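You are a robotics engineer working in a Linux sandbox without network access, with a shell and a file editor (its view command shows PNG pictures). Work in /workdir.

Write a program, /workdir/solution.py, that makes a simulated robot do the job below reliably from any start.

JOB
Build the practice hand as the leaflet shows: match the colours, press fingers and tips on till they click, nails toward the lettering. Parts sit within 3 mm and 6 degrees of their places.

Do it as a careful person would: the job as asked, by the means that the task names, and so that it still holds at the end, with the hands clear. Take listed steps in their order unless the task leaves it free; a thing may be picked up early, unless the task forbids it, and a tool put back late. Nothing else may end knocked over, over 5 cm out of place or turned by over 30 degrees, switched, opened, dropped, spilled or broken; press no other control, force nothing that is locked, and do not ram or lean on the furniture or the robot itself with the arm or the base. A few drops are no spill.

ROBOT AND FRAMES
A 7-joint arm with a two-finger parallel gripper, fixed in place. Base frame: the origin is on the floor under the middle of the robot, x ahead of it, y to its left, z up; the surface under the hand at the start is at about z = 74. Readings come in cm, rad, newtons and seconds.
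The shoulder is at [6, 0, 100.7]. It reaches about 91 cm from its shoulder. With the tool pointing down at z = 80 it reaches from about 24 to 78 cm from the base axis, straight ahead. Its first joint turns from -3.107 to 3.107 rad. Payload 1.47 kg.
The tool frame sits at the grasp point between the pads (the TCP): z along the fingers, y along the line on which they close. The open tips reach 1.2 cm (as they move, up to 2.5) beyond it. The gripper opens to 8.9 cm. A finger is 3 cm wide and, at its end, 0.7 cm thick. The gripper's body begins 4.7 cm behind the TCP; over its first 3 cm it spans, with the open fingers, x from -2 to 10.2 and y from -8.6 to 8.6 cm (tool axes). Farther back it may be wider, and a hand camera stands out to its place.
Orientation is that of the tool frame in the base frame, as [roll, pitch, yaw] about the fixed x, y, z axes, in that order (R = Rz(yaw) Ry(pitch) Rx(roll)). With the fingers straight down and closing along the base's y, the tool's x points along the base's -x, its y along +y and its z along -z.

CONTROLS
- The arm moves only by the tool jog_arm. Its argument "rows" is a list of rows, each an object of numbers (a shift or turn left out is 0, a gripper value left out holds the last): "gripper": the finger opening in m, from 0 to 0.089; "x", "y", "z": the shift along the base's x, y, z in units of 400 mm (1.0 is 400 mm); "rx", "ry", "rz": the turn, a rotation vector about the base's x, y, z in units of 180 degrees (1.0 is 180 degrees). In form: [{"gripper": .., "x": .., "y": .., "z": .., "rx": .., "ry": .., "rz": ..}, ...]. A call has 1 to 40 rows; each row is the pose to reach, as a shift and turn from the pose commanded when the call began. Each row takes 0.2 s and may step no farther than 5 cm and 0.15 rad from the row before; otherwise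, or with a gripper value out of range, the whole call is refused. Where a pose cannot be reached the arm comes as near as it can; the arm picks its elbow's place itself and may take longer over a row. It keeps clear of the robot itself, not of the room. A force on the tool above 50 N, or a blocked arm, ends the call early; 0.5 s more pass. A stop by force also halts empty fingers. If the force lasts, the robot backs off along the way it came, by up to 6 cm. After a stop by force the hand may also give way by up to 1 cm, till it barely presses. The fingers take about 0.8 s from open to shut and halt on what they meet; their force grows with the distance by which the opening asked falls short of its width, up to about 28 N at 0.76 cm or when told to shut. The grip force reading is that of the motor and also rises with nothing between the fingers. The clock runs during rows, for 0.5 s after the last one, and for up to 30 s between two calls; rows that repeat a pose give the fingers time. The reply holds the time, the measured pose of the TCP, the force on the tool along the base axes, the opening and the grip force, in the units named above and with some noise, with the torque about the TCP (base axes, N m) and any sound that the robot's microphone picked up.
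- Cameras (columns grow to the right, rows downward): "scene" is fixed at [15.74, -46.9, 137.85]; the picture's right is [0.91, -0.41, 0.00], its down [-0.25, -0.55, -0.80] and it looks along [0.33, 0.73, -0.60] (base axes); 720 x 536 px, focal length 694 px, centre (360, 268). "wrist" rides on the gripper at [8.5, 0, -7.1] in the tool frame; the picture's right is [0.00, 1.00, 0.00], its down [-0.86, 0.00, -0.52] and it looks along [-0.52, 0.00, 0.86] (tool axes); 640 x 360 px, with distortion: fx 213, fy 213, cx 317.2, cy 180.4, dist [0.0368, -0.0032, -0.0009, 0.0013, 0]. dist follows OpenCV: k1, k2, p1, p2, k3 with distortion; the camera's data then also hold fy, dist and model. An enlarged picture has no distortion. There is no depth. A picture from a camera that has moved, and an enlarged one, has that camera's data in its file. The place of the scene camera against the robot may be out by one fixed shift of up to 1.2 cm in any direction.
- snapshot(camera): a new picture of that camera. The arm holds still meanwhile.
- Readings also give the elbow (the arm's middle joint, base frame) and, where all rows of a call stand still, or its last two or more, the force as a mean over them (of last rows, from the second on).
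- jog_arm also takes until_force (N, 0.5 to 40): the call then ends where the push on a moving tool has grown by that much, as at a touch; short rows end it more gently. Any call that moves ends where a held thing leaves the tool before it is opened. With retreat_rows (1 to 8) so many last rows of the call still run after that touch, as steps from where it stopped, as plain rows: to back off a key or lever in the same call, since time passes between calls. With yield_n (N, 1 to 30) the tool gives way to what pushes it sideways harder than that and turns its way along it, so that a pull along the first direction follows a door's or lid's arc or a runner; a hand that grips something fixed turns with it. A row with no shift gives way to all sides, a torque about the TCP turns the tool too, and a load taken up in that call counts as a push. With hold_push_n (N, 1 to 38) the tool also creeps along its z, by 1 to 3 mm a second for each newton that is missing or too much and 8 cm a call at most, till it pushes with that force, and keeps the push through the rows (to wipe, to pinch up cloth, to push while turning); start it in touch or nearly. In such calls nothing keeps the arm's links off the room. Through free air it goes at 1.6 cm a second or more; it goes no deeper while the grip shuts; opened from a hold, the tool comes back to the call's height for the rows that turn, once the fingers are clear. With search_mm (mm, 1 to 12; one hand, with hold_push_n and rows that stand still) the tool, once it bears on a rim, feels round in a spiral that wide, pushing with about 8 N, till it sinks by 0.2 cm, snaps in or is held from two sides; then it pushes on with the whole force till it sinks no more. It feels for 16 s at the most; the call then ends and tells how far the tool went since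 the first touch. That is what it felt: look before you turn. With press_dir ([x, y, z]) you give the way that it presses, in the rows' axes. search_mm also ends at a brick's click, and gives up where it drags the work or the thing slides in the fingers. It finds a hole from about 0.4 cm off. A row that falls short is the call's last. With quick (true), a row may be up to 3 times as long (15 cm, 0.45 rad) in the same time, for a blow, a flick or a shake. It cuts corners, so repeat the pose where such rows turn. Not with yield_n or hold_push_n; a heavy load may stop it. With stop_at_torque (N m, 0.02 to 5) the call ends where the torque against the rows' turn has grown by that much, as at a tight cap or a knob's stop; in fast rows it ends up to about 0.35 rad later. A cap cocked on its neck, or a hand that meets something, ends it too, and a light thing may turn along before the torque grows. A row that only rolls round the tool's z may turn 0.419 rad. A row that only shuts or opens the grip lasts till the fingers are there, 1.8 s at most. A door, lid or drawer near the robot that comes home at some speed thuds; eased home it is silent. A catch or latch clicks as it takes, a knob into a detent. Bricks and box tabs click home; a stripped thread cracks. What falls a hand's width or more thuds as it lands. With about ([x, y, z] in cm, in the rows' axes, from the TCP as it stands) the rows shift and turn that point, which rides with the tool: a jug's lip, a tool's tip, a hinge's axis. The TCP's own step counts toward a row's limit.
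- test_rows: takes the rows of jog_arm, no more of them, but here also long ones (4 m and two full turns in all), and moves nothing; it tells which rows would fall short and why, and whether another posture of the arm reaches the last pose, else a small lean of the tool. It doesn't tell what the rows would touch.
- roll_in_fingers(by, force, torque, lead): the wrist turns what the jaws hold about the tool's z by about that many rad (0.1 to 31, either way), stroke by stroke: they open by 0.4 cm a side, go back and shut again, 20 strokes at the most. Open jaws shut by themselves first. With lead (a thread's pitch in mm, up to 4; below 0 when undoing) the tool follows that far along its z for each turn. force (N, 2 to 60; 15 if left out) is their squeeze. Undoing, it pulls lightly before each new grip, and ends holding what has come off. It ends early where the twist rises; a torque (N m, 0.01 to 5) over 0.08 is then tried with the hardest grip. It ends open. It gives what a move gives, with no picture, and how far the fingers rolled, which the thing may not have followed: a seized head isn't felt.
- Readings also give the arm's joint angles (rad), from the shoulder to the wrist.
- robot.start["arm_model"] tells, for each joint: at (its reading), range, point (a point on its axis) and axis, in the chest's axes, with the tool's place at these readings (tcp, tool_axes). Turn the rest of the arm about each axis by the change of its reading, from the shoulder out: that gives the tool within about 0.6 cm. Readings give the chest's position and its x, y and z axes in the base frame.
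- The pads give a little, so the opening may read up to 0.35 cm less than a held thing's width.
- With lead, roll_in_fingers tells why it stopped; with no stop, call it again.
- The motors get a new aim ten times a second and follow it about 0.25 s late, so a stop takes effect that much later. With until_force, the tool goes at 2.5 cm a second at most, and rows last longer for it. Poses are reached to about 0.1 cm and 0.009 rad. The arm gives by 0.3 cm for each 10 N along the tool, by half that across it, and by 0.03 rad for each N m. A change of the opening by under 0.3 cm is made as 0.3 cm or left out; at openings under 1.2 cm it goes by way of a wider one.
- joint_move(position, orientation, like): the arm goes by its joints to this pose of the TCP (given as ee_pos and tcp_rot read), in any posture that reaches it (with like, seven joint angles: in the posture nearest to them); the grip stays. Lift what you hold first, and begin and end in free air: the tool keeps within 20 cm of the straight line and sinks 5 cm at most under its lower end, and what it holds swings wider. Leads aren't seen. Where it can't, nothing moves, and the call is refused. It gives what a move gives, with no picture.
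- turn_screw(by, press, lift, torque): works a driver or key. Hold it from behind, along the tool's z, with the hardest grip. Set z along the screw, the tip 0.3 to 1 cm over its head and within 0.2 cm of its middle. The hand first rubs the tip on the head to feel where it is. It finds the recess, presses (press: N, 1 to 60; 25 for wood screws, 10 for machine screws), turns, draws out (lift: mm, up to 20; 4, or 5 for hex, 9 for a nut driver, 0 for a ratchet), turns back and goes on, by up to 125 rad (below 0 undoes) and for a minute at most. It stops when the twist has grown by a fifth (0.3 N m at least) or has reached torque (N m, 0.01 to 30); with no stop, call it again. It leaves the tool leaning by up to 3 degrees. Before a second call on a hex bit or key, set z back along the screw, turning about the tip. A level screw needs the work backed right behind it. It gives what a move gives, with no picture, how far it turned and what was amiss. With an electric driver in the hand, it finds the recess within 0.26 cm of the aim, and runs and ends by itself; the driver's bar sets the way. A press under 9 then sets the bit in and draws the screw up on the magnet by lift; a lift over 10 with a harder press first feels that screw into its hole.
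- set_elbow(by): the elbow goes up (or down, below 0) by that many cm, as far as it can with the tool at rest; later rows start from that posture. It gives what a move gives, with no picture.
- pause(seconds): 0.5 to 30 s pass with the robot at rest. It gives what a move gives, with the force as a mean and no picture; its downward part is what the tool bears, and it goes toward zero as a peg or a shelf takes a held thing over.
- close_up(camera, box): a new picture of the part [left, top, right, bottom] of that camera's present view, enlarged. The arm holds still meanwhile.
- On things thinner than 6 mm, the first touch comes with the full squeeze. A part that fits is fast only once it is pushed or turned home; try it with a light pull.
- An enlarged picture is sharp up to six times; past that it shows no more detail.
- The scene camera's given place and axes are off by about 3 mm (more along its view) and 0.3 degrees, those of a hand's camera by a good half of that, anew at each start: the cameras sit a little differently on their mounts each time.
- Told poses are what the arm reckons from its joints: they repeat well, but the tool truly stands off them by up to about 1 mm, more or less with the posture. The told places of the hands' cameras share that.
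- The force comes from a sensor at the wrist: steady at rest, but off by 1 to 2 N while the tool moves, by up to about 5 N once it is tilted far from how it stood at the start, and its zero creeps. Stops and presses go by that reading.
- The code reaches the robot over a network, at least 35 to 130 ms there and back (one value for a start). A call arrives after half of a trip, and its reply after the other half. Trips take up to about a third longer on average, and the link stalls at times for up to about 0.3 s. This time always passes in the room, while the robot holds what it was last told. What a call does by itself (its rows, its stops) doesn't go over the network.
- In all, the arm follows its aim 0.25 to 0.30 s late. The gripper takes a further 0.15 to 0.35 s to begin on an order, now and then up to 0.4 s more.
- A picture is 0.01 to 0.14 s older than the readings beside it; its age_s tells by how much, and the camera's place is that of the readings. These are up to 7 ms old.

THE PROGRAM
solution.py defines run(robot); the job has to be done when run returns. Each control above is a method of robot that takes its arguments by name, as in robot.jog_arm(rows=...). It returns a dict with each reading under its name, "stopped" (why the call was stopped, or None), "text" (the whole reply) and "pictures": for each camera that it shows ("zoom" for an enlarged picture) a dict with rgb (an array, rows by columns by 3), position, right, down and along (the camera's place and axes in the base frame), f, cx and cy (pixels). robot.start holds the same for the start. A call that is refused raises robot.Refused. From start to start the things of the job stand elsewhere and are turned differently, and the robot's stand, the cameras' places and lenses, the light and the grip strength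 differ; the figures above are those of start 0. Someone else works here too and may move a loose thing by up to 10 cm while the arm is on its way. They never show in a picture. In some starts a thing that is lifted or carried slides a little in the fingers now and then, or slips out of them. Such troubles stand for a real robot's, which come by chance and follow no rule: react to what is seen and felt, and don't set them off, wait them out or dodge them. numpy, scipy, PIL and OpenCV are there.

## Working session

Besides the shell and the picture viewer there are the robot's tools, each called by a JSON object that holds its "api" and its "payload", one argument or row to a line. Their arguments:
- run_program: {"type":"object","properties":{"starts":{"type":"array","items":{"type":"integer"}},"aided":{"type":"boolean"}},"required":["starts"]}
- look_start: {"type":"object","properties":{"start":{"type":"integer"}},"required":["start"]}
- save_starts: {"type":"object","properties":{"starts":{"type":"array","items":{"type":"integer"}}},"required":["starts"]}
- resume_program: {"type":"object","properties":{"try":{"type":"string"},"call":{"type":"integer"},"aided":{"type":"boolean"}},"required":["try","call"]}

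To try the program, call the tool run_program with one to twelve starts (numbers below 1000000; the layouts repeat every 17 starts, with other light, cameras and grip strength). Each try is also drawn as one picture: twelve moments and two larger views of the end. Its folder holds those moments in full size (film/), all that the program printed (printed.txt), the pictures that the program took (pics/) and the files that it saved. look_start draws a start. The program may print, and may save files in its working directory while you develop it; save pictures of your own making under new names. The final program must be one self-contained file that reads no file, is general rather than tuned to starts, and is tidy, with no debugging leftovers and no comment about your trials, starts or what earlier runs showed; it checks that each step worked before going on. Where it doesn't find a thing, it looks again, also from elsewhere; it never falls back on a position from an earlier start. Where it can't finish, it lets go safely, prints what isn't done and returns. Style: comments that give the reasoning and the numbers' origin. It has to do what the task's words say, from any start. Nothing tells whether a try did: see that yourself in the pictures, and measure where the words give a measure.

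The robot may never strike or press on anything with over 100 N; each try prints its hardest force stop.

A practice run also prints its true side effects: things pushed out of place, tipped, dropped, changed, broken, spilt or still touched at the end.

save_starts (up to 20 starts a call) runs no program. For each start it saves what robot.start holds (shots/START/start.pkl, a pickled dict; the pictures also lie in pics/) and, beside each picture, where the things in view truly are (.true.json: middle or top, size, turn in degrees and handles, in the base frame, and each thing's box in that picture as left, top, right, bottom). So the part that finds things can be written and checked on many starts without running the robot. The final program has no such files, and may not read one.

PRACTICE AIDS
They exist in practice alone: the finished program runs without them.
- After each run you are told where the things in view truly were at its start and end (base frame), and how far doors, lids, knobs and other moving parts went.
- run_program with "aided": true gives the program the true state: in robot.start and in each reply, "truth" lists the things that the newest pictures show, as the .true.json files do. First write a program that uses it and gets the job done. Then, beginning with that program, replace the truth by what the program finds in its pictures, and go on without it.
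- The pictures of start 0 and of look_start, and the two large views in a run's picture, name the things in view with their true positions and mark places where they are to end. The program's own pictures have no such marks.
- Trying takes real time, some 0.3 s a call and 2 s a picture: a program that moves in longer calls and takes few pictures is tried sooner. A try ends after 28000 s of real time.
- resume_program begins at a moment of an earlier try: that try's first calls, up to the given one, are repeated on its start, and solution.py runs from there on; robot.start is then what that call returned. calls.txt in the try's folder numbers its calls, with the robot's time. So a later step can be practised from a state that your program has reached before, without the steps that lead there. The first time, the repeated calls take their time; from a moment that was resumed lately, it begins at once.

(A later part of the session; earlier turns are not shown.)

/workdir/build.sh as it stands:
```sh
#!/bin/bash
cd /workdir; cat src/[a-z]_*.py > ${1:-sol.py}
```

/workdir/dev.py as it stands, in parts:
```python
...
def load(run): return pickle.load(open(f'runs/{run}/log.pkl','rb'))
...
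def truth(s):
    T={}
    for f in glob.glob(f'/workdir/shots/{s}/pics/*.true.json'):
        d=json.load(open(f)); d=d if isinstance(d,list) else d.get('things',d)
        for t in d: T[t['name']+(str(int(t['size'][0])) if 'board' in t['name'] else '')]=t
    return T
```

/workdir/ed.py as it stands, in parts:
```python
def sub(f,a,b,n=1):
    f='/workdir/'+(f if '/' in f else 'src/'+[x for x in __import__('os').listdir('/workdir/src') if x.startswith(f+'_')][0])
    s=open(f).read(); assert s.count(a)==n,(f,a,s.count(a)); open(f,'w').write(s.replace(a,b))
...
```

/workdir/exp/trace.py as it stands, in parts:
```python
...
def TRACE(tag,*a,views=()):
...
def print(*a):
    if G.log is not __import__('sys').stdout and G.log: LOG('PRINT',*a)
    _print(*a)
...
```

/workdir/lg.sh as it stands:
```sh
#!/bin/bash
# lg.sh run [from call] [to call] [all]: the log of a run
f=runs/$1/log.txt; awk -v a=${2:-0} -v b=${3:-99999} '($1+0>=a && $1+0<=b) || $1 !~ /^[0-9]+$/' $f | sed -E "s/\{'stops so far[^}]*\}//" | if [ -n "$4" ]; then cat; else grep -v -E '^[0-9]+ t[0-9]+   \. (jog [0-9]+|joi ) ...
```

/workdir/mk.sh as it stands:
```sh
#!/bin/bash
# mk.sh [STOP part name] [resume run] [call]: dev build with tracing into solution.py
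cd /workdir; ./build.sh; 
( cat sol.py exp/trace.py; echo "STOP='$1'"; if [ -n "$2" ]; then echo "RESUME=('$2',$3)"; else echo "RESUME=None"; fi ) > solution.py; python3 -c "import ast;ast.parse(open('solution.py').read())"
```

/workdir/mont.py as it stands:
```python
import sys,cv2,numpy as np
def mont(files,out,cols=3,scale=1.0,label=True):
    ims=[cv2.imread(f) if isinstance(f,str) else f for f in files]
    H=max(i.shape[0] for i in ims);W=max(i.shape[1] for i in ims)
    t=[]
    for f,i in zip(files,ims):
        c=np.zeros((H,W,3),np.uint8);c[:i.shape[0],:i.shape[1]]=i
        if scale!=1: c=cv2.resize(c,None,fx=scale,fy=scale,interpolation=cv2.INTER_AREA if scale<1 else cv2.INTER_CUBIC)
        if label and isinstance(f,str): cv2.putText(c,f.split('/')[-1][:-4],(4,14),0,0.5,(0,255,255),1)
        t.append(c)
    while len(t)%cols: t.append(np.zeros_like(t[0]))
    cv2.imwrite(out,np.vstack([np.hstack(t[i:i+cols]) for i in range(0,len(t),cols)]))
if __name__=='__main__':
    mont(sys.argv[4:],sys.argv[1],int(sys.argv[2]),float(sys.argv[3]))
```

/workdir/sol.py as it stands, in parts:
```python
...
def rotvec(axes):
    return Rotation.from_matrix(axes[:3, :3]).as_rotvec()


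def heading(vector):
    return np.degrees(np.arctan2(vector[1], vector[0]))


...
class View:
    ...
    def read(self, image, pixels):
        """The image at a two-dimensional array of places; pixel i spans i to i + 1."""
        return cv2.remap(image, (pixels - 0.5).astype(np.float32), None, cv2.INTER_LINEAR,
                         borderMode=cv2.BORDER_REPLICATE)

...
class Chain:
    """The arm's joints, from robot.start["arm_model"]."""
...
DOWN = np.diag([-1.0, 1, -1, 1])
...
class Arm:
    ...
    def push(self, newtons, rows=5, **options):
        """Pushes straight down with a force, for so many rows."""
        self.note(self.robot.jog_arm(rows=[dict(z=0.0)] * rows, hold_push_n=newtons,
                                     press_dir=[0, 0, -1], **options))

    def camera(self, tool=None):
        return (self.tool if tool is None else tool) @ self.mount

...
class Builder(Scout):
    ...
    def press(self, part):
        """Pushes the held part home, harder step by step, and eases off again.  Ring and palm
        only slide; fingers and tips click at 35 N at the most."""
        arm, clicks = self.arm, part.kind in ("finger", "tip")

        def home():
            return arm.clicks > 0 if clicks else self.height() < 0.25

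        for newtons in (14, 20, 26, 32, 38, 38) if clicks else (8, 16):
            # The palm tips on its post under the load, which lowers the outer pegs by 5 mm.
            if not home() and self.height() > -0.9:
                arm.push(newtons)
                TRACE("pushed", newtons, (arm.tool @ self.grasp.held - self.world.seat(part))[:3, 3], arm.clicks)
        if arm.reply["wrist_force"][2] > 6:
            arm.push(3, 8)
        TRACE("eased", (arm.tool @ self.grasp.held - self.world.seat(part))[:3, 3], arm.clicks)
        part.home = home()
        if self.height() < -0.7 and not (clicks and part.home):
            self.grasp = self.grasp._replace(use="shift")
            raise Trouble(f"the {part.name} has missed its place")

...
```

View /tmp/m.png

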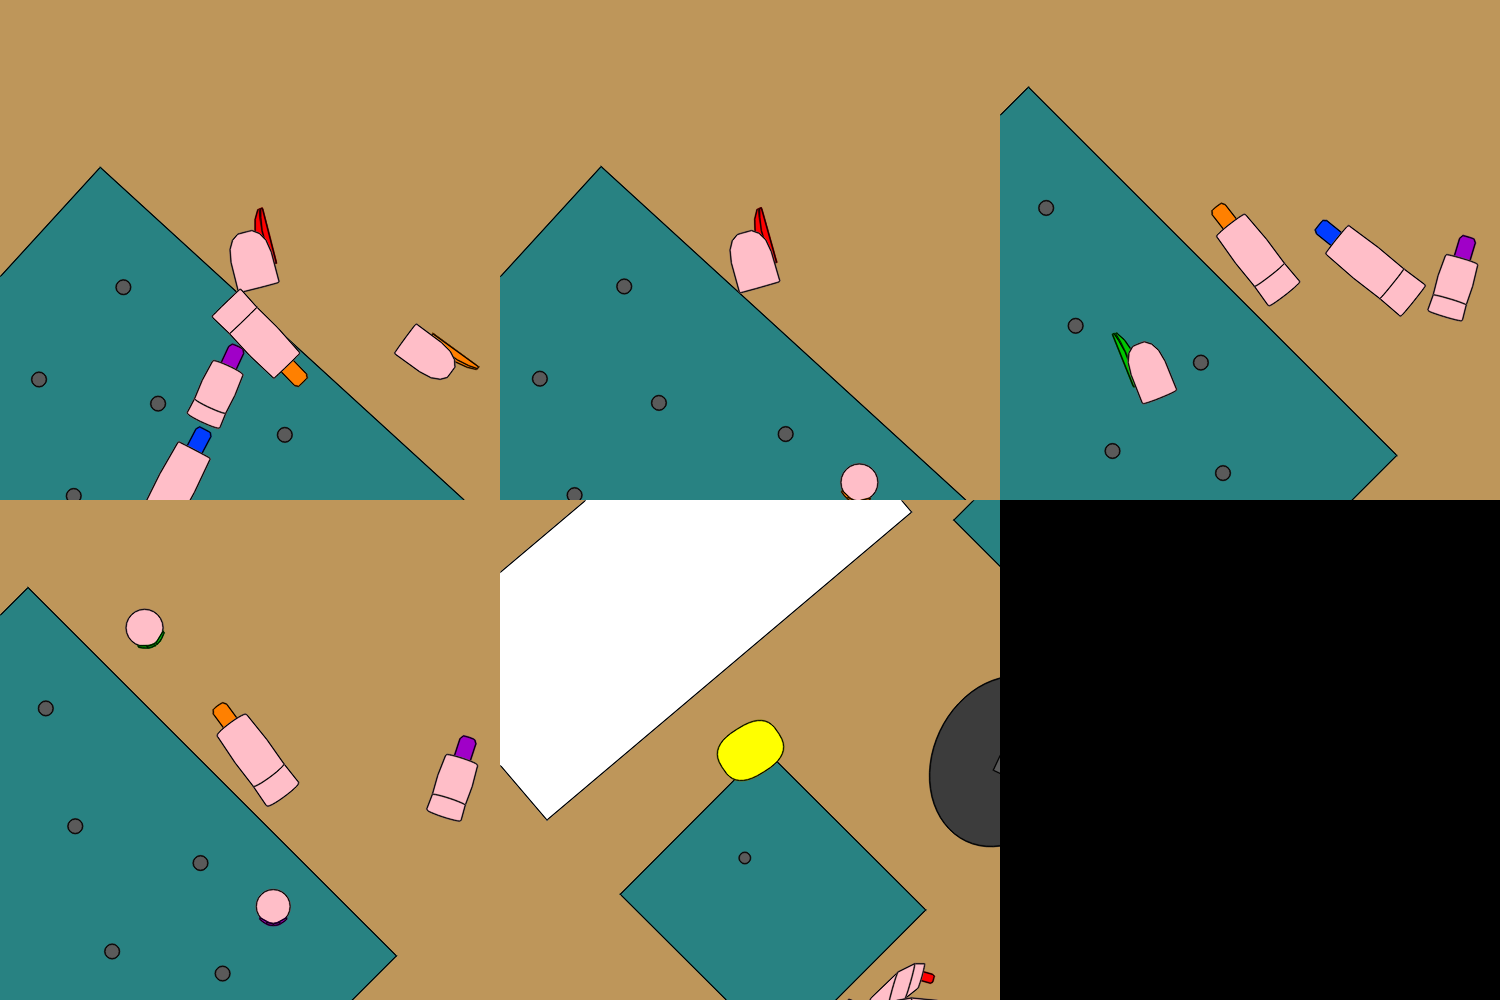

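View /tmp/m2.png

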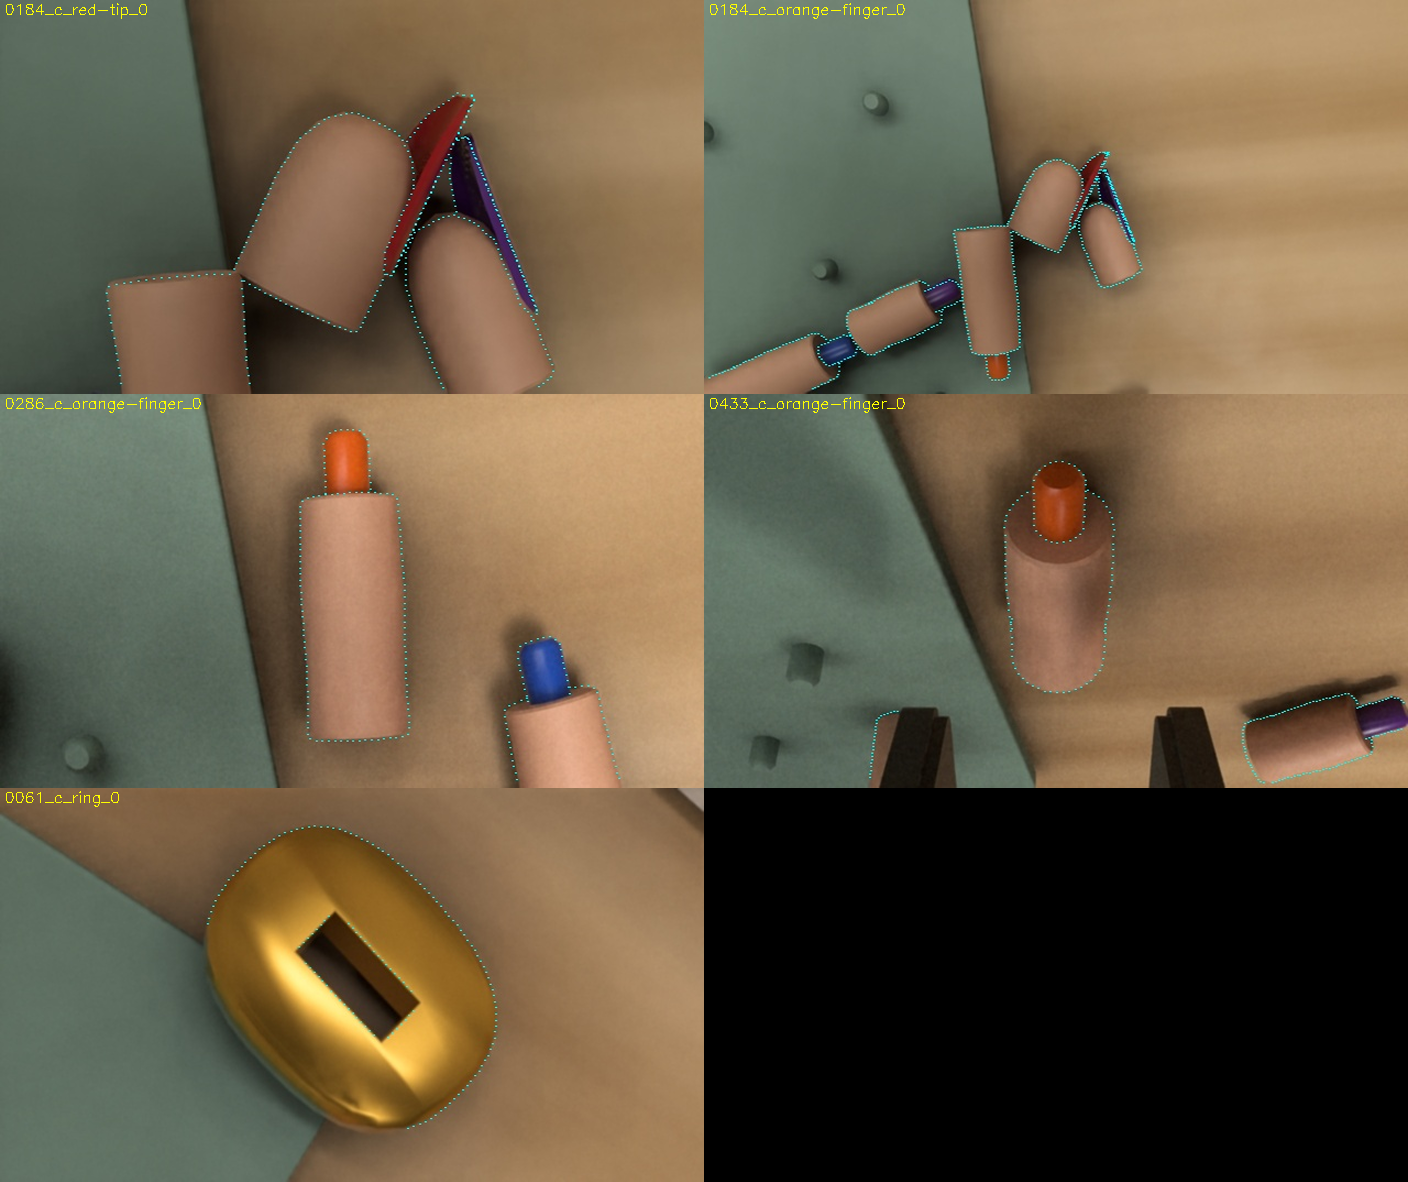

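```bash
cd /workdir; for r in 021_start6 019_start9 020_start9 021_start15 021_start4; do echo == $r; grep -E "====|hold_push|slid \[[^]]*\]$" runs/$r/log.txt | sed -E "s/\{'stops so far[^}]*\}//; s/ \. jog [0-9]+ \{'hold_push_n': //; s/cpu.*//" | cut -c1-130 | head -70; done
```

```text
== 021_start6
42 t29 ==== build ring 1 
68 t72 slid [0.04 0.08 0.09]
73 t76 ==== build palm 1 
123 t140 slid [0.04 0.03 0.01]
128 t144 ==== build red finger 1 
181 t210 slid [-0.04 0.03 0.08]
182 t212  14} [16.71 55.72 85.60] F [-5.5 -7.4 15.1] o 2.16 28.40 [-0.17 0.06 0.00]  
183 t214  20} [16.65 55.72 85.43] F [-6.7 -10.1 18.9] o 2.16 27.80 [-0.25 0.08 -0.02]  {'heard': 'snap'}
184 t216  3} [16.82 55.63 85.50] F [-2.7 -1.2 3.2] o 2.16 27.90 [-0.08 0.15 0.04]  
189 t220 ==== build red tip 1 
273 t326 slid [-0.06 0.03 0.84]
274 t327  12} [16.81 55.70 88.25] F [-3.2 -4.5 10.8] o 2.08 27.40 [-0.19 0.08 0.00]  
275 t329  14} [16.75 55.72 88.18] F [-3.8 -6.3 13.6] o 2.08 28.10 [-0.23 0.08 0.00]  
276 t330  20} [16.73 55.73 88.04] F [-5.1 -8.8 19.6] o 2.08 27.70 [-0.22 0.06 0.01]  
277 t332  26} [16.79 55.83 87.53] F [-3.8 -8.3 21.5] o 2.08 28.00 [-0.23 0.04 0.02]  
278 t334  32} [16.78 55.91 87.09] F [-5.2 -13.8 31.0] o 2.08 28.10 [-0.32 -0.03 0.03]  
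279 t335  38} [16.73 55.90 87.00] F [-5.8 -17.0 36.6] o 2.08 28.00 [-0.41 0.04 0.04]  
280 t337  38} [16.91 55.94 86.13] F [-3.0 -11.8 31.8] o 2.12 28.10 [-0.45 0.07 0.06]  {'heard': 'snap'}
281 t339  3} [17.08 55.79 86.20] F [1.6 1.2 3.2] o 2.12 27.40 [0.05 0.00 0.04]  
286 t343 ==== build orange finger 1 
340 t412 slid [-0.02 0.01 0.71]
341 t414  14} [19.39 57.57 89.37] F [-3.6 -6.7 13.8] o 1.88 28.20 [-0.26 -0.03 -0.03]  {'heard': 'snap'}
342 t416  3} [19.42 57.55 89.37] F [-1.8 -1.8 3.8] o 1.88 28.00 [-0.08 0.02 -0.01]  
347 t420 ==== build green finger 1 
396 t482 slid [0.02 0.03 0.12]
397 t484  14} [21.37 59.20 90.69] F [-1.5 -5.3 14.4] o 1.88 27.80 [-0.25 0.03 0.00]  
398 t486  20} [21.38 59.30 90.67] F [-2.2 -7.8 20.0] o 1.88 27.80 [-0.32 0.07 0.01]  
399 t487  26} [21.37 59.28 90.56] F [-2.6 -9.8 25.1] o 1.88 27.90 [-0.43 -0.02 0.04]  {'heard': 'snap'}
400 t490  3} [21.39 59.24 90.57] F [-0.1 -0.6 3.1] o 1.88 28.10 [0.06 -0.04 0.00]  
405 t493 ==== build blue finger 1 
457 t562 slid [-0.01 0.00 0.11]
458 t564  14} [23.11 60.62 89.97] F [-0.6 -4.5 13.9] o 1.84 27.50 [-0.24 0.14 0.01]  
459 t565  20} [23.18 60.65 89.85] F [-0.4 -5.8 19.9] o 1.84 27.60 [-0.39 0.07 0.03]  {'heard': 'snap'}
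460 t568  3} [23.13 60.62 89.86] F [0.4 0.4 2.5] o 1.84 28.20 [0.06 -0.03 0.00]  
465 t572 ==== build purple finger 1 
492 t604 slid [-0.03 -0.01 0.07]
493 t606  14} [24.98 62.09 88.87] F [0.4 -0.9 12.3] o 1.76 27.70 [-0.20 -0.01 -0.02]  {'heard': 'snap'}
494 t608  3} [24.88 62.02 88.94] F [0.7 0.4 3.1] o 1.72 28.00 [0.00 -0.11 -0.02]  
499 t612 ==== build orange tip 1 
556 t689 slid [-0.09 0.04 0.83]
557 t690  12} [19.18 57.29 93.70] F [-1.8 -2.7 10.7] o 1.84 28.20 [-0.12 0.01 -0.02]  
558 t692  14} [19.17 57.34 93.65] F [-1.9 -3.6 13.3] o 1.84 28.10 [-0.13 0.03 -0.02]  
559 t694  20} [19.16 57.39 93.53] F [-1.8 -4.8 19.4] o 1.84 27.90 [-0.13 0.02 -0.02]  
560 t695  26} [19.24 57.48 92.83] F [-2.6 -6.5 22.8] o 1.84 27.90 [-0.16 -0.09 0.01]  {'heard': 'snap'}
561 t698  3} [19.21 57.32 92.81] F [0.0 0.5 3.0] o 1.84 28.10 [0.08 -0.04 0.00]  
566 t701 ==== build green tip 1 
621 t772 slid [-0.02 0.02 0.56]
622 t774  14} [21.07 58.94 94.31] F [-0.8 -2.4 9.6] o 1.84 27.30 [-0.20 0.03 -0.01]  {'heard': 'snap'}
623 t776  3} [21.06 58.92 94.31] F [-0.1 -0.4 3.0] o 1.84 28.50 [0.00 -0.02 -0.01]  
628 t780 ==== build blue tip 1 
681 t847 slid [-0.01 0.08 0.85]
682 t849  12} [23.09 60.47 94.20] F [-0.2 -1.1 10.5] o 1.84 28.20 [-0.14 0.04 -0.01]  
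683 t850  14} [23.12 60.57 94.12] F [-0.3 -1.9 14.1] o 1.84 28.20 [-0.15 0.03 0.00]  
684 t852  20} [23.18 60.60 93.64] F [-0.3 -2.1 16.4] o 1.84 27.60 [-0.16 0.07 0.00]  {'heard': 'snap'}
685 t854  3} [23.11 60.47 93.61] F [-0.3 0.2 2.9] o 1.84 27.80 [0.07 -0.02 -0.01]  
690 t858 ==== build purple tip 1 
771 t943 slid [0.06 0.01 0.71]
772 t944  14} [24.96 62.04 92.18] F [0.9 0.2 11.3] o 1.68 27.80 [-0.09 -0.01 -0.01]  
773 t946  20} [25.03 62.12 91.62] F [1.6 0.1 15.8] o 1.68 27.60 [-0.16 0.00 0.00]  {'heard': 'snap'}
774 t948  3} [24.82 61.89 91.68] F [0.7 0.5 2.8] o 1.68 27.60 [0.03 -0.05 -0.01]  
779 t952 ==== build None 1 
== 019_start9
42 t32 ==== build ring 0 
70 t75 slid [-0.01 0.03 -0.02]
74 t79 ==== build palm 0 
106 t120 slid [-0.02 0.02 -0.02]
110 t124 ==== build red finger 0 
135 t158 ==== build red finger 1 
164 t190 slid [-0.16 0.12 -0.06]
165 t192  12} [4.30 58.42 85.39] F [-1.6 -2.0 11.7] o 2.12 27.60 [-0.01 0.01 -0.01]  
166 t194  19} [4.25 58.50 85.21] F [-2.0 -4.3 18.5] o 2.12 27.40 [-0.07 0.04 0.00]  
167 t195  26} [4.21 58.52 85.00] F [-2.4 -6.8 24.7] o 2.08 27.70 [-0.19 0.12 0.01]  {'heard': 'snap'}
168 t197  3} [4.27 58.34 85.16] F [-2.0 1.0 2.3] o 2.08 28.50 [0.20 0.18 0.03]  
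172 t201 ==== build red tip 0 
196 t232 ==== build red tip 1 
221 t267 ==== build red tip 2 
250 t299 slid [-0.07 0.05 0.62]
251 t300  12} [4.25 58.29 87.96] F [-3.9 0.2 11.0] o 2.08 28.00 [0.06 0.12 0.00]  
252 t302  19} [4.24 58.47 87.84] F [-3.6 -1.7 18.9] o 2.08 27.60 [-0.02 0.05 -0.02]  
253 t304  26} [4.17 58.55 87.22] F [-4.2 -3.5 24.3] o 2.08 27.80 [-0.02 0.07 -0.03]  {'heard': 'snap'}
254 t306  3} [4.41 58.19 87.46] F [-2.1 1.2 3.8] o 2.08 27.80 [0.17 0.14 0.02]  
258 t310 ==== build orange finger 0 
283 t342 ==== build orange finger 1 
313 t380 slid [-0.06 -0.01 0.10]
314 t381  12} [7.25 56.97 89.45] F [-1.5 -1.1 12.5] o 1.88 27.90 [-0.01 0.04 0.01]  
315 t383  19} [7.16 57.07 89.38] F [-2.3 -2.1 18.6] o 1.88 28.50 [-0.05 0.07 0.01]  
316 t384  26} [7.06 57.13 89.22] F [-2.6 -4.1 24.9] o 1.88 28.00 [-0.20 0.08 -0.02]  {'heard': 'snap'}
317 t386  3} [7.37 56.80 89.30] F [-0.3 0.4 2.8] o 1.88 27.70 [0.21 0.07 0.01]  
321 t390 ==== build green finger 0 
346 t426 ==== build green finger 1 
374 t457 slid [-0.01 0.04 0.15]
375 t459  12} [9.71 55.69 90.72] F [-0.6 -3.2 12.4] o 1.84 28.00 [0.00 0.12 0.03]  
376 t460  19} [9.67 55.80 90.68] F [-0.9 -5.4 19.4] o 1.84 27.30 [-0.07 0.15 0.02]  
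377 t462  26} [9.64 55.80 90.61] F [-1.6 -7.7 26.1] o 1.84 27.50 [-0.36 0.18 0.01]  {'heard': 'snap'}
378 t464  3} [9.69 55.65 90.60] F [-1.3 0.0 3.1] o 1.84 27.80 [0.28 0.12 0.02]  
382 t468 ==== build blue finger 0 
406 t499 ==== build blue finger 1 
434 t531 slid [-0.00 0.08 0.20]
435 t533  12} [11.80 54.69 90.12] F [-0.2 -4.4 12.0] o 1.84 27.80 [0.09 0.04 0.02]  
436 t534  19} [11.79 54.73 90.01] F [-0.6 -7.0 18.3] o 1.84 28.00 [-0.11 0.12 0.04]  {'heard': 'snap'}
437 t537  3} [11.72 54.64 90.04] F [0.0 -0.8 3.1] o 1.84 28.50 [0.35 0.00 0.01]  
441 t540 ==== build purple finger 0 
465 t574 ==== build purple finger 1 
495 t608 slid [0.02 0.02 0.09]
496 t610  12} [13.76 53.72 89.09] F [0.7 -4.2 11.9] o 1.72 28.00 [0.16 0.02 0.02]  
497 t612  19} [13.84 53.85 89.07] F [1.1 -6.1 18.9] o 1.72 27.80 [0.13 0.03 0.03]  
498 t613  26} [13.88 53.88 88.93] F [0.9 -9.6 25.8] o 1.76 28.10 [0.02 0.14 0.06]  {'heard': 'snap'}
499 t615  3} [13.68 53.67 88.91] F [0.5 -0.3 3.0] o 1.72 27.90 [0.36 -0.04 -0.03]  
503 t619 ==== build orange tip 0 
526 t649 ==== build orange tip 1 
557 t687 slid [-0.06 0.04 0.61]
558 t688  12} [6.92 56.97 93.59] F [-1.2 -2.2 10.8] o 1.84 27.70 [0.21 -0.02 0.00]  
559 t690  19} [6.86 57.06 93.09] F [-2.3 -2.6 16.9] o 1.84 27.70 [0.12 -0.03 -0.02]  {'heard': 'snap'}
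560 t692  3} [7.02 56.82 93.14] F [-0.3 -1.0 3.3] o 1.84 27.80 [0.30 -0.01 0.02]  
564 t696 ==== build green tip 0 
591 t733 ==== build green tip 1 
619 t761 slid [-0.04 0.10 0.85]
624 t766 slid [-0.04 0.07 0.66]
625 t767  12} [9.41 55.93 94.82] F [-0.7 -3.1 11.7] o 1.84 28.00 [0.20 -0.05 0.00]  
626 t769  19} [9.35 56.03 94.36] F [-0.6 -4.4 16.9] o 1.84 27.70 [0.10 -0.06 0.01]  {'heard': 'snap'}
627 t771  3} [9.36 55.86 94.37] F [-0.3 -1.5 3.3] o 1.84 27.30 [0.31 -0.07 0.02]  
640 t786 ==== build green tip 2 
642 t787 ==== build blue tip 0 
667 t820 ==== build blue tip 1 
695 t851 slid [-0.02 0.08 0.87]
700 t856 slid [-0.08 0.12 0.65]
701 t858  12} [11.60 54.88 94.18] F [0.4 -4.3 11.7] o 1.84 28.10 [0.23 -0.10 0.01]  
702 t859  19} [11.53 54.93 93.71] F [0.3 -4.8 14.7] o 1.84 28.10 [0.19 -0.04 0.02]  {'heard': 'snap'}
703 t861  3} [11.53 54.73 93.68] F [-0.6 -2.2 3.1] o 1.84 28.10 [0.33 -0.08 0.01]  
711 t870 ==== build purple tip 0 
740 t908 ==== build purple tip 1 
768 t938 slid [0.01 0.02 0.72]
== 020_start9
740 t0 ==== build purple tip 1 
767 t937 slid [0.07 0.05 0.75]
768 t939  14} [13.71 53.79 92.20] F [0.8 -5.4 13.3] o 1.68 27.90 [0.15 -0.12 0.03]  
769 t940  20} [13.72 53.82 91.69] F [0.6 -5.2 16.6] o 1.68 28.00 [0.10 -0.04 0.04]  {'heard': 'snap'}
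770 t942  3} [13.64 53.71 91.72] F [0.6 -1.6 3.9] o 1.68 27.90 [0.29 -0.13 0.00]  
775 t946 ==== build None 1 
791 t962 ==== build green tip 1 
== 021_start15
41 t28 ==== build ring 1 
67 t73 slid [-0.03 0.02 0.04]
72 t77 ==== build palm 1 
124 t144 slid [0.03 0.06 -0.02]
129 t148 ==== build red finger 1 
182 t218 slid [0.05 0.09 -0.03]
183 t220  14} [20.60 59.40 85.29] F [-0.3 0.4 11.4] o 2.08 27.90 [-0.08 0.08 0.01]  {'heard': 'snap'}
184 t222  3} [20.61 59.34 85.36] F [-0.3 3.5 2.8] o 2.08 28.20 [0.18 0.05 0.02]  
189 t227 ==== build red tip 1 
240 t290 slid [0.03 0.09 0.92]
241 t291  12} [20.56 59.40 88.13] F [-0.7 4.0 8.2] o 2.08 27.40 [0.16 0.04 0.00]  
242 t293  14} [20.54 59.52 87.94] F [-1.2 4.0 13.5] o 2.08 27.30 [0.11 0.04 -0.01]  
243 t295  20} [20.54 59.61 87.87] F [-1.1 2.8 19.8] o 2.08 27.90 [0.00 0.02 -0.01]  
244 t296  26} [20.58 59.71 87.73] F [-1.8 1.6 24.9] o 2.08 28.20 [-0.05 0.06 -0.01]  
245 t298  32} [20.54 59.77 86.72] F [-2.1 0.4 27.1] o 2.08 27.30 [-0.09 0.15 0.00]  {'heard': 'snap'}
246 t300  3} [20.59 59.21 87.08] F [-0.6 3.7 3.9] o 2.08 28.50 [0.21 -0.01 -0.02]  
251 t304 ==== build orange finger 1 
== 021_start4
55 t44 ==== build ring 1 
82 t78 slid [-0.04 0.02 0.06]
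87 t82 ==== build palm 1 
113 t110 slid [0.01 0.04 -0.02]
118 t115 ==== build red finger 1 
169 t176 slid [-0.10 0.18 -0.00]
170 t178  14} [16.40 63.62 85.36] F [-1.8 0.1 12.7] o 2.18 27.40 [-0.10 0.03 -0.01]  
171 t179  20} [16.39 63.72 85.18] F [-1.8 -2.3 18.5] o 2.18 28.30 [-0.10 0.10 0.01]  {'heard': 'snap'}
172 t182  3} [16.37 63.57 85.34] F [-0.9 2.7 3.4] o 2.18 27.40 [0.10 0.10 0.01]  
177 t186 ==== build red tip 1 
```

```bash
cd /workdir; cat dev.py | head -40; cat > /tmp/a.py <<'EOF'
from off import *
import json
from dev import truth
for s in range(17):
    T=truth(s); 
    T={t['name']:t for t in T} if isinstance(T,list) else T
    if s==0: print(list(T)); print(T['wrist ring'])
    st=pickle.load(open(f'shots/{s}/start.pkl','rb')); ch=Chain(st); sh=ch.shoulder
    out=[]
    for n in ('hand base','wrist ring','plastic palm'):
        t=T.get(n)
        if t: c=np.array(t['centre']); out.append('%s d%.0f b%.0f z%.1f yaw%d tilt%d'%(n[-4:],np.linalg.norm((c-sh)[:2]),heading(c-sh),c[2],t['yaw'],t['tilt']))
    small=[np.array(t['centre']) for n,t in T.items() if 'finger' in n or 'thumb' in n]
    d=[np.linalg.norm((c-sh)[:2]) for c in small]; bb=[heading(c-sh) for c in small]
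    print(s,sh.round(1),' | '.join(out),'| small n%d d%.0f-%.0f b%.0f-%.0f'%(len(d),min(d),max(d),min(bb),max(bb)),[t['tilt'] for n,t in T.items() if 'finger' in n or 'thumb' in n])
EOF
python3 -c "exec(open('/tmp/a.py').read())"
```

```text
import pickle,sys,time
import sol
from sol import *
from mont import mont
def V(l,gains=(1,1,1)):
    p=l['pic'] if 'pic' in l else l
    R=np.array([p['right'],p['down'],p['along']]).T; u,_,vt=np.linalg.svd(R)
    return View(p,frame(u@vt,p['position']),gains)
def load(run): return pickle.load(open(f'runs/{run}/log.pkl','rb'))
def draw(view,things,others=(),up=1,crop=None):
    im=np.clip(view.rgb[:,:,::-1],0,255).astype(np.uint8)
    im=cv2.resize(im,None,fx=up,fy=up,interpolation=cv2.INTER_CUBIC)
    for i,(s,T) in enumerate(things):
        try: P,n,c=outline(s,T,view,[t for j,t in enumerate(things) if j!=i]+list(others))
        except Exception as e: continue
        for p,cc in zip(view.project(carry(T,P))*up,c):
            im[int(p[1]),int(p[0])]=(255,255,0) if cc in('skin','black','gold','board') else (255,255,255)
            if up>1 or True: im[int(p[1]),min(int(p[0])+1,im.shape[1]-1)]=im[int(p[1]),int(p[0])]
    return im
PAL=dict(red=(0,0,255),orange=(0,128,255),green=(0,200,0),blue=(255,60,0),purple=(200,0,160),gold=(0,255,255),board=(130,130,40),skin=(200,190,255),wood=(30,60,90),white=(255,255,255),black=(60,60,60))
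def classes(view):
    S=np.stack([view.share(c) for c in PAL]); im=np.array(list(PAL.values()),np.uint8)[S.argmax(0)]; im[S.max(0)<0.5]=0; return im
import json,glob
def truth(s):
    T={}
    for f in glob.glob(f'/workdir/shots/{s}/pics/*.true.json'):
        d=json.load(open(f)); d=d if isinstance(d,list) else d.get('things',d)
        for t in d: T[t['name']+(str(int(t['size'][0])) if 'board' in t['name'] else '')]=t
    return T
['hand base', 'wrist ring', 'plastic palm', 'plastic thumb', 'red nailed fingertip', 'orange pegged finger', 'orange nailed fingertip', 'green pegged finger', 'green nailed fingertip', 'blue pegged finger', 'blue nailed fingertip', 'purple pegged finger', 'purple nailed fingertip', 'parts board18']
{'name': 'wrist ring', 'centre': [55.6, 42.6, 75.5], 'size': [5.8, 4.4, 1.4], 'yaw': 13.0, 'tilt': 0, 'foot_top_z': [74.8, 76.2], 'box': [335, 207, 369, 230]}
0 [  6.    0.  100.7] base d46 b34 z76.7 yaw-130 tilt0 | ring d65 b41 z75.5 yaw13 tilt0 | palm d72 b48 z79.8 yaw-83 tilt0 | small n10 d33-51 b-15-18 [94, 93, 91, 92, 91, 92, 0, 92, 0, 92]
1 [  6.   -0.  100.7] base d61 b88 z76.7 yaw159 tilt0 | ring d72 b100 z75.5 yaw-23 tilt0 | palm d77 b95 z79.8 yaw138 tilt0 | small n10 d43-59 b46-76 [94, 93, 91, 94, 91, 92, 91, 92, 92, 91]
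2 [  6.   -0.  100.7] base d48 b24 z76.7 yaw-35 tilt0 | ring d65 b52 z75.5 yaw-29 tilt0 | palm d58 b41 z79.8 yaw167 tilt0 | small n10 d31-52 b-24-9 [94, 0, 91, 92, 91, 92, 91, 92, 92, 92]
3 [  6.    0.  100.7] base d57 b69 z76.7 yaw127 tilt0 | ring d78 b76 z75.5 yaw150 tilt0 | palm d83 b84 z79.8 yaw-66 tilt0 | small n10 d47-68 b30-55 [94, 94, 91, 92, 92, 92, 91, 94, 92, 92]
4 [  6.   -0.  100.7] base d59 b77 z76.7 yaw-62 tilt0 | ring d60 b96 z75.3 yaw166 tilt15 | palm d82 b91 z79.8 yaw-68 tilt0 | small n10 d32-54 b35-73 [94, 91, 91, 92, 91, 92, 91, 92, 92, 91]
5 [  6.    0.  100.7] base d65 b68 z76.7 yaw49 tilt0 | ring d66 b86 z75.5 yaw15 tilt0 | palm d78 b88 z79.8 yaw-135 tilt0 | small n10 d48-70 b31-57 [94, 93, 91, 92, 79, 92, 91, 93, 92, 92]
6 [  6.    0.  100.7] base d62 b75 z76.7 yaw39 tilt0 | ring d72 b88 z75.5 yaw74 tilt0 | palm d78 b82 z79.8 yaw168 tilt0 | small n10 d44-62 b36-65 [94, 91, 91, 92, 91, 92, 91, 92, 92, 91]
7 [  6.   -0.  100.7] base d56 b77 z76.7 yaw-130 tilt0 | ring d65 b94 z75.5 yaw128 tilt0 | palm d71 b84 z79.8 yaw-67 tilt0 | small n10 d38-57 b36-70 [94, 93, 91, 92, 101, 92, 91, 0, 92, 92]
8 [  6.   -0.  100.7] base d61 b76 z76.7 yaw-50 tilt0 | ring d78 b97 z75.3 yaw-175 tilt14 | palm d72 b86 z79.8 yaw17 tilt0 | small n10 d38-58 b34-66 [88, 93, 91, 94, 77, 92, 91, 92, 92, 92]
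9 [  6.    0.  100.7] base d55 b85 z76.7 yaw-26 tilt0 | ring d74 b99 z75.5 yaw51 tilt0 | palm d73 b86 z79.8 yaw125 tilt0 | small n10 d36-56 b41-76 [94, 93, 91, 91, 91, 92, 91, 92, 92, 92]
10 [  6.   -0.  100.7] base d50 b31 z76.7 yaw-17 tilt0 | ring d54 b49 z75.5 yaw145 tilt0 | palm d66 b54 z79.8 yaw87 tilt0 | small n10 d31-52 b-12-20 [94, 93, 87, 94, 91, 91, 91, 92, 92, 92]
11 [  6.    0.  100.7] base d48 b28 z76.7 yaw166 tilt0 | ring d51 b50 z75.3 yaw-35 tilt13 | palm d66 b49 z79.8 yaw157 tilt0 | small n10 d28-55 b-25-9 [94, 93, 91, 91, 91, 90, 91, 91, 92, 91]
12 [  6.    0.  100.7] base d56 b82 z76.7 yaw83 tilt0 | ring d62 b96 z75.5 yaw-55 tilt0 | palm d76 b95 z79.8 yaw-35 tilt0 | small n10 d38-66 b38-65 [94, 0, 91, 92, 91, 92, 80, 90, 92, 92]
13 [  6.    0.  100.7] base d60 b73 z76.7 yaw156 tilt0 | ring d82 b77 z75.3 yaw122 tilt17 | palm d67 b95 z75.5 yaw164 tilt94 | small n10 d47-70 b38-59 [94, 93, 91, 92, 91, 92, 91, 92, 92, 92]
14 [  6.    0.  100.7] base d58 b74 z76.7 yaw39 tilt0 | ring d63 b87 z75.5 yaw130 tilt0 | palm d71 b93 z79.8 yaw26 tilt0 | small n10 d45-65 b36-62 [94, 93, 91, 92, 107, 92, 91, 92, 92, 92]
15 [  6.    0.  100.7] base d55 b73 z76.7 yaw-79 tilt0 | ring d77 b82 z75.5 yaw-111 tilt0 | palm d83 b86 z79.8 yaw-149 tilt0 | small n10 d43-66 b26-62 [94, 93, 91, 92, 91, 92, 91, 91, 92, 92]
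16 [  6.   -0.  100.7] base d63 b79 z76.7 yaw89 tilt0 | ring d70 b94 z75.5 yaw160 tilt0 | palm d79 b97 z79.8 yaw66 tilt0 | small n10 d33-59 b42-66 [94, 0, 91, 92, 91, 0, 91, 92, 92, 92]
```

```bash
cd /workdir; cp -r src src_bak2; cat ed.py; python3 - <<'EOF'
from ed import *
sub('j','''                arm.push(newtons)
''','''                arm.push(newtons, yield_n=2)
''')
sub('f','''                                     press_dir=[0, 0, -1], **options))
''','''                                     press_dir=[0, 0, -1], **options))
        TRACE("rot", np.degrees(rotvec(self.tool @ DOWN)), self.reply["text"][:300].replace("\\n", " | "))
''')
EOF
./mk.sh "orange finger" 021_start6 262
```

```text
def sub(f,a,b,n=1):
    f='/workdir/'+(f if '/' in f else 'src/'+[x for x in __import__('os').listdir('/workdir/src') if x.startswith(f+'_')][0])
    s=open(f).read(); assert s.count(a)==n,(f,a,s.count(a)); open(f,'w').write(s.replace(a,b))
def between(f,a,b,new):
    f='/workdir/'+(f if '/' in f else 'src/'+[x for x in __import__('os').listdir('/workdir/src') if x.startswith(f+'_')][0])
    s=open(f).read(); assert s.count(a)==1,(f,a,s.count(a)); i=s.index(a); j=len(s) if b is None else s.index(b,i+1); open(f,'w').write(s[:i]+new+s[j:])
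```

{"api": "resume_program", "payload": {
  "try": "021_start6",
  "call": 262,
  "aided": true
}}

```text
start 6: the program ran to its end; ended at 340 s after 22 calls; force stops 0; side effects: none; picture: runs/022_start6/film.png
truly, at the start (base frame, cm): hand base middle [22.0, 59.6, 76.7], turned 39.0 degrees; wrist ring middle [9.1, 72.1, 75.5], turned 74.0 degrees; plastic palm middle [17.3, 77.3, 79.8], turned 168.0 degrees; plastic thumb middle [42.8, 44.4, 75.8], turned -112.0 degrees; red nailed fingertip middle [50.0, 38.0, 75.0], turned 1.0 degrees; orange pegged finger middle [32.6, 42.2, 75.7], turned -2.0 degrees; orange nailed fingertip middle [34.1, 34.4, 75.6], turned -19.0 degrees; green pegged finger middle [25.3, 42.0, 75.7], turned -77.0 degrees; green nailed fingertip middle [38.8, 45.5, 75.6], turned -144.0 degrees; blue pegged finger middle [45.9, 32.5, 74.9], turned 35.0 degrees; blue nailed fingertip middle [30.6, 50.1, 74.9], turned -121.0 degrees; purple pegged finger middle [54.2, 38.9, 74.8], turned -133.0 degrees; purple nailed fingertip middle [53.0, 34.5, 74.8], turned 15.0 degrees; parts board middle [38.9, 43.1, 74.8], turned -45.0 degrees
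truly, at the end (base frame, cm): hand base middle [22.0, 59.6, 76.7], turned 39.0 degrees; wrist ring middle [22.0, 59.6, 76.5], turned 39.0 degrees; plastic palm middle [20.9, 58.7, 82.2], turned 39.0 degrees; plastic thumb middle [17.2, 55.7, 84.5], turned 156.0 degrees; red nailed fingertip middle [17.2, 55.7, 86.8], turned 38.0 degrees; orange pegged finger middle [32.6, 42.2, 75.7], turned -2.0 degrees; orange nailed fingertip middle [34.2, 34.4, 75.7], turned -18.0 degrees; green pegged finger middle [25.3, 42.0, 75.7], turned -78.0 degrees; green nailed fingertip middle [38.8, 45.5, 75.7], turned -142.0 degrees; blue pegged finger middle [45.9, 32.5, 74.9], turned 35.0 degrees; blue nailed fingertip middle [30.6, 50.1, 74.9], turned -121.0 degrees; purple pegged finger middle [39.0, 33.6, 76.7], turned -86.0 degrees; purple nailed fingertip middle [53.0, 34.5, 74.8], turned 15.0 degrees; parts board middle [8.9, 75.7, 75.2], turned -41.0 degrees; parts board middle [38.9, 43.2, 74.8], turned -45.0 degrees; practice hand leaflet middle [46.0, 75.5, 87.3], turned -41.0 degrees
```

```bash
cd /workdir; ./lg.sh 022_start6 269 300 all; grep -m1 -A3 " rot " runs/022_start6/log.txt
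```

```text
269 t322 held red tip q 0.94 slid [0.00 0.00 -0.00] turned [-0.3 0.3 -0.3] T(0) d[0.02 -0.02 -0.04] tilt 0/1 yaw 39/39
270 t322 confirm red finger q 0.95 v1 moved [-0.02 0.02 -0.01] 0.1 T(0) d[-0.02 -0.01 -0.08] tilt 0/0 yaw 39/156
271 t324   . jog 3 {'until_force': 5.0} [16.95 55.56 89.18] F [-0.1 0.1 -0.5] o 2.08 27.70   
272 t325   . pau  {'seconds': 0.5} [16.96 55.57 89.21] F [-0.1 0.1 -0.5] o 2.08 27.40   
273 t326   . jog 7 {'until_force': 5.0} [16.90 55.70 88.66] F [-0.3 -0.2 1.2] o 2.08 28.10  stopped in row 6: FORCE 
273 t326 slid [-0.06 0.08 0.89]
274 t328   . jog 5 {'hold_push_n': 12} [16.80 55.72 88.26] F [-3.6 -5.2 11.0] o 2.08 28.00 [-0.19 0.07 0.00]  
274 t328 rot [-1.00 0.79 -140.06] time_s: 328.0 | ee_pos: [16.8, 55.72, 88.26] | tcp_rot: [-3.127, 0.009, 0.697] | wrist_force: [-3.6, -5.2, 11.0] | mean force: [-2.41, -3.71, 7.95] | ft_tor
274 t328 pushed 12 [-0.16 0.10 0.49]
275 t330   . jog 5 {'hold_push_n': 14, 'yield_n': 2} [16.62 55.54 88.07] F [-2.5 -3.0 12.4] o 2.08 28.10 [-0.12 0.00 0.01]  
275 t330 rot [-0.59 1.18 -140.12] time_s: 329.6 | ee_pos: [16.62, 55.54, 88.07] | tcp_rot: [-3.124, 0.002, 0.696] | wrist_force: [-2.5, -3.0, 12.4] | mean force: [-2.84, -3.61, 11.83] | ft_t
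275 t330 pushed 14 [-0.34 -0.06 0.30] 0
276 t331   . jog 5 {'hold_push_n': 20, 'yield_n': 2} [16.47 55.41 87.88] F [-2.4 -4.0 18.1] o 2.08 27.70 [-0.12 0.00 0.03]  
276 t331 rot [-0.24 1.54 -140.11] time_s: 331.3 | ee_pos: [16.47, 55.41, 87.88] | tcp_rot: [-3.121, -0.004, 0.696] | wrist_force: [-2.4, -4.0, 18.1] | mean force: [-2.53, -3.81, 17.07] | ft_
276 t331 pushed 20 [-0.48 -0.17 0.11] 0
277 t333   . jog 5 {'hold_push_n': 26, 'yield_n': 2} [16.44 55.26 87.24] F [-2.1 -2.8 23.6] o 2.08 27.70 [-0.07 -0.08 0.03]  {'heard': 'snap'}
277 t333 rot [0.08 1.98 -140.10] time_s: 332.9 | ee_pos: [16.44, 55.26, 87.24] | tcp_rot: [-3.117, -0.01, 0.696] | wrist_force: [-2.1, -2.8, 23.6] | mean force: [-2.29, -3.35, 20.8] | ft_tor
277 t333 pushed 26 [-0.50 -0.30 -0.53] 1
278 t335   . jog 8 {'hold_push_n': 3} [16.61 55.07 87.35] F [3.0 5.0 2.8] o 2.08 27.90 [0.17 -0.02 0.04]  
278 t335 rot [-0.34 1.59 -140.29] time_s: 335.1 | ee_pos: [16.61, 55.07, 87.35] | tcp_rot: [-3.12, -0.003, 0.693] | wrist_force: [3.0, 5.0, 2.8] | mean force: [1.96, 4.26, 5.85] | ft_torque:
278 t335 eased [-0.34 -0.51 -0.42] 1
279 t337   . jog 1  [16.64 55.07 87.35] F [-0.1 0.1 -0.3] o 3.16 0.10   
280 t338   . jog 3  [16.42 54.76 91.95] F [0.0 0.1 -0.4] o 3.16 0.30   
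280 t338   == step red tip 2 cpu 1
281 t339   . pau  {'seconds': 0.5} [16.39 54.79 91.98] F [0.0 0.1 -0.3] o 3.16 0.10   
283 t339 confirm red tip q 0.91 v1 moved [-0.02 -0.10 -0.00] 0.4 T(0) d[-0.11 -0.05 -0.01] tilt 0/1 yaw 39/38
283 t339 seated red tip [-0.08 -0.06 -0.00] [-0.0 0.0 -0.4] T(0) d[-0.11 -0.05 -0.01] tilt 0/1 yaw 39/38
283 t339 ==== build orange finger 1 cpu 1
283 t339 END cpu 1
274 t328 rot [-1.00 0.79 -140.06] time_s: 328.0 | ee_pos: [16.8, 55.72, 88.26] | tcp_rot: [-3.127, 0.009, 0.697] | wrist_force: [-3.6, -5.2, 11.0] | mean force: [-2.41, -3.71, 7.95] | ft_torque: [-0.19, 0.07, 0.0] | opening: 2.08 | grip_force: 28.0 | joint angles: [1.246, 0.408, 0.147, 1.756, -0.051, 0.979, 0.712] | elbow: [10.49, 15.78, 125.49] | join
274 t328 pushed 12 [-0.16 0.10 0.49]
275 t330   . jog 5 {'hold_push_n': 14, 'yield_n': 2} [16.62 55.54 88.07] F [-2.5 -3.0 12.4] o 2.08 28.10 [-0.12 0.00 0.01]  
275 t330 rot [-0.59 1.18 -140.12] time_s: 329.6 | ee_pos: [16.62, 55.54, 88.07] | tcp_rot: [-3.124, 0.002, 0.696] | wrist_force: [-2.5, -3.0, 12.4] | mean force: [-2.84, -3.61, 11.83] | ft_torque: [-0.12, 0.0, 0.01] | opening: 2.08 | grip_force: 28.1 | joint angles: [1.246, 0.4, 0.148, 1.777, -0.052, 0.96, 0.717] | elbow: [10.4, 15.59, 125.71] | joints
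```

```bash
cd /workdir; grep "purple tip" runs/021_start6/log.txt | head -30 | cut -c1-170
```

```text
42 t29 recognise purple tip [0.72, 0.72, 0.68, 0.39] T(0) d[0.19 -0.12 -0.54] tilt 84/91 yaw -5/15
42 t29 rested purple tip 0.59 [-0.24 0.16 0.60]
102 t111 cfm purple tip q 0.73 v1 moved [-0.02 -0.01 -0.00] 7.0 T(0) d[0.17 -0.12 -0.54] tilt 77/91 yaw -21/15
134 t153 cfm purple tip q 0.79 v1 moved [0.11 -0.02 0.07] 7.4 T(0) d[0.28 -0.14 -0.47] tilt 76/91 yaw -19/15
196 t226 cfm purple tip q 0.81 v1 moved [-0.15 0.03 -0.07] 13.1 T(0) d[0.13 -0.11 -0.55] tilt 82/91 yaw -17/15
202 t233 cfm purple tip q 0.95 v1 moved [-0.12 -0.01 -0.03] 4.6 T(0) d[0.01 -0.12 -0.58] tilt 82/91 yaw -24/15
227 t270 cfm purple tip q 0.84 v1 moved [0.14 0.03 -0.03] 3.0 T(0) d[0.15 -0.09 -0.60] tilt 79/91 yaw -30/15
318 t387 confirm purple tip q 0.68 v1 moved [0.03 -0.02 -0.05] 6.4 T(0) d[0.18 -0.11 -0.65] tilt 81/91 yaw -17/15
411 t501 cfm purple tip q 0.86 v1 moved [0.12 0.09 -0.11] 3.3 T(0) d[0.30 -0.02 -0.76] tilt 83/91 yaw -14/15
436 t536 cfm purple tip q 0.87 v1 moved [-0.00 -0.16 -0.05] 4.1 T(0) d[0.30 -0.19 -0.82] tilt 84/91 yaw -5/15
471 t578 confirm purple tip q 0.66 v1 moved [-0.08 0.02 0.08] 15.4 T(0) d[0.22 -0.17 -0.74] tilt 85/91 yaw -42/15
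505 t620 confirm purple tip q 0.61 v1 moved [0.02 -0.05 0.11] 2.5 T(0) d[0.24 -0.22 -0.63] tilt 84/91 yaw -41/15
572 t709 confirm purple tip q 0.66 v1 moved [0.14 -0.03 0.15] 17.3 T(0) d[0.36 -0.20 -0.59] tilt 85/91 yaw -6/15
598 t744 cfm purple tip q 0.76 v1 moved [-0.08 -0.01 -0.13] 2.3 T(0) d[0.28 -0.21 -0.73] tilt 83/91 yaw -8/15
690 t858 ==== build purple tip 1 cpu 43
696 t864 confirm purple tip q 0.98 v1 moved [-0.23 0.18 0.22] 10.1 T(0) d[0.05 -0.03 -0.51] tilt 86/91 yaw -5/15
696 t864 PRINT Trying again: no way to take the purple tip
696 t864   == step purple tip 2 cpu 44
701 t866 confirm purple tip q 0.97 v1 moved [0.00 -0.02 0.07] 0.9 T(0) d[0.05 -0.04 -0.44] tilt 87/91 yaw -2/15
701 t866 PRINT Trying again: no way to take the purple tip
701 t866   == step purple tip 3 cpu 44
706 t869 confirm purple tip q 0.98 v1 moved [-0.00 -0.01 0.04] 0.7 T(0) d[0.05 -0.05 -0.40] tilt 87/91 yaw 1/15
706 t869 PRINT Trying again: no way to take the purple tip
706 t869   == step purple tip 4 cpu 45
711 t872 confirm purple tip q 0.98 v1 moved [0.00 0.03 0.02] 1.2 T(0) d[0.05 -0.03 -0.38] tilt 89/91 yaw 6/15
711 t872 PRINT Trying again: no way to take the purple tip
711 t872   == step purple tip 5 cpu 45
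716 t874 confirm purple tip q 0.99 v1 moved [-0.00 -0.00 0.03] 0.3 T(0) d[0.05 -0.03 -0.35] tilt 89/91 yaw 7/15
716 t874 PRINT Trying again: no way to take the purple tip
716 t874   == step purple tip 6 cpu 45
```

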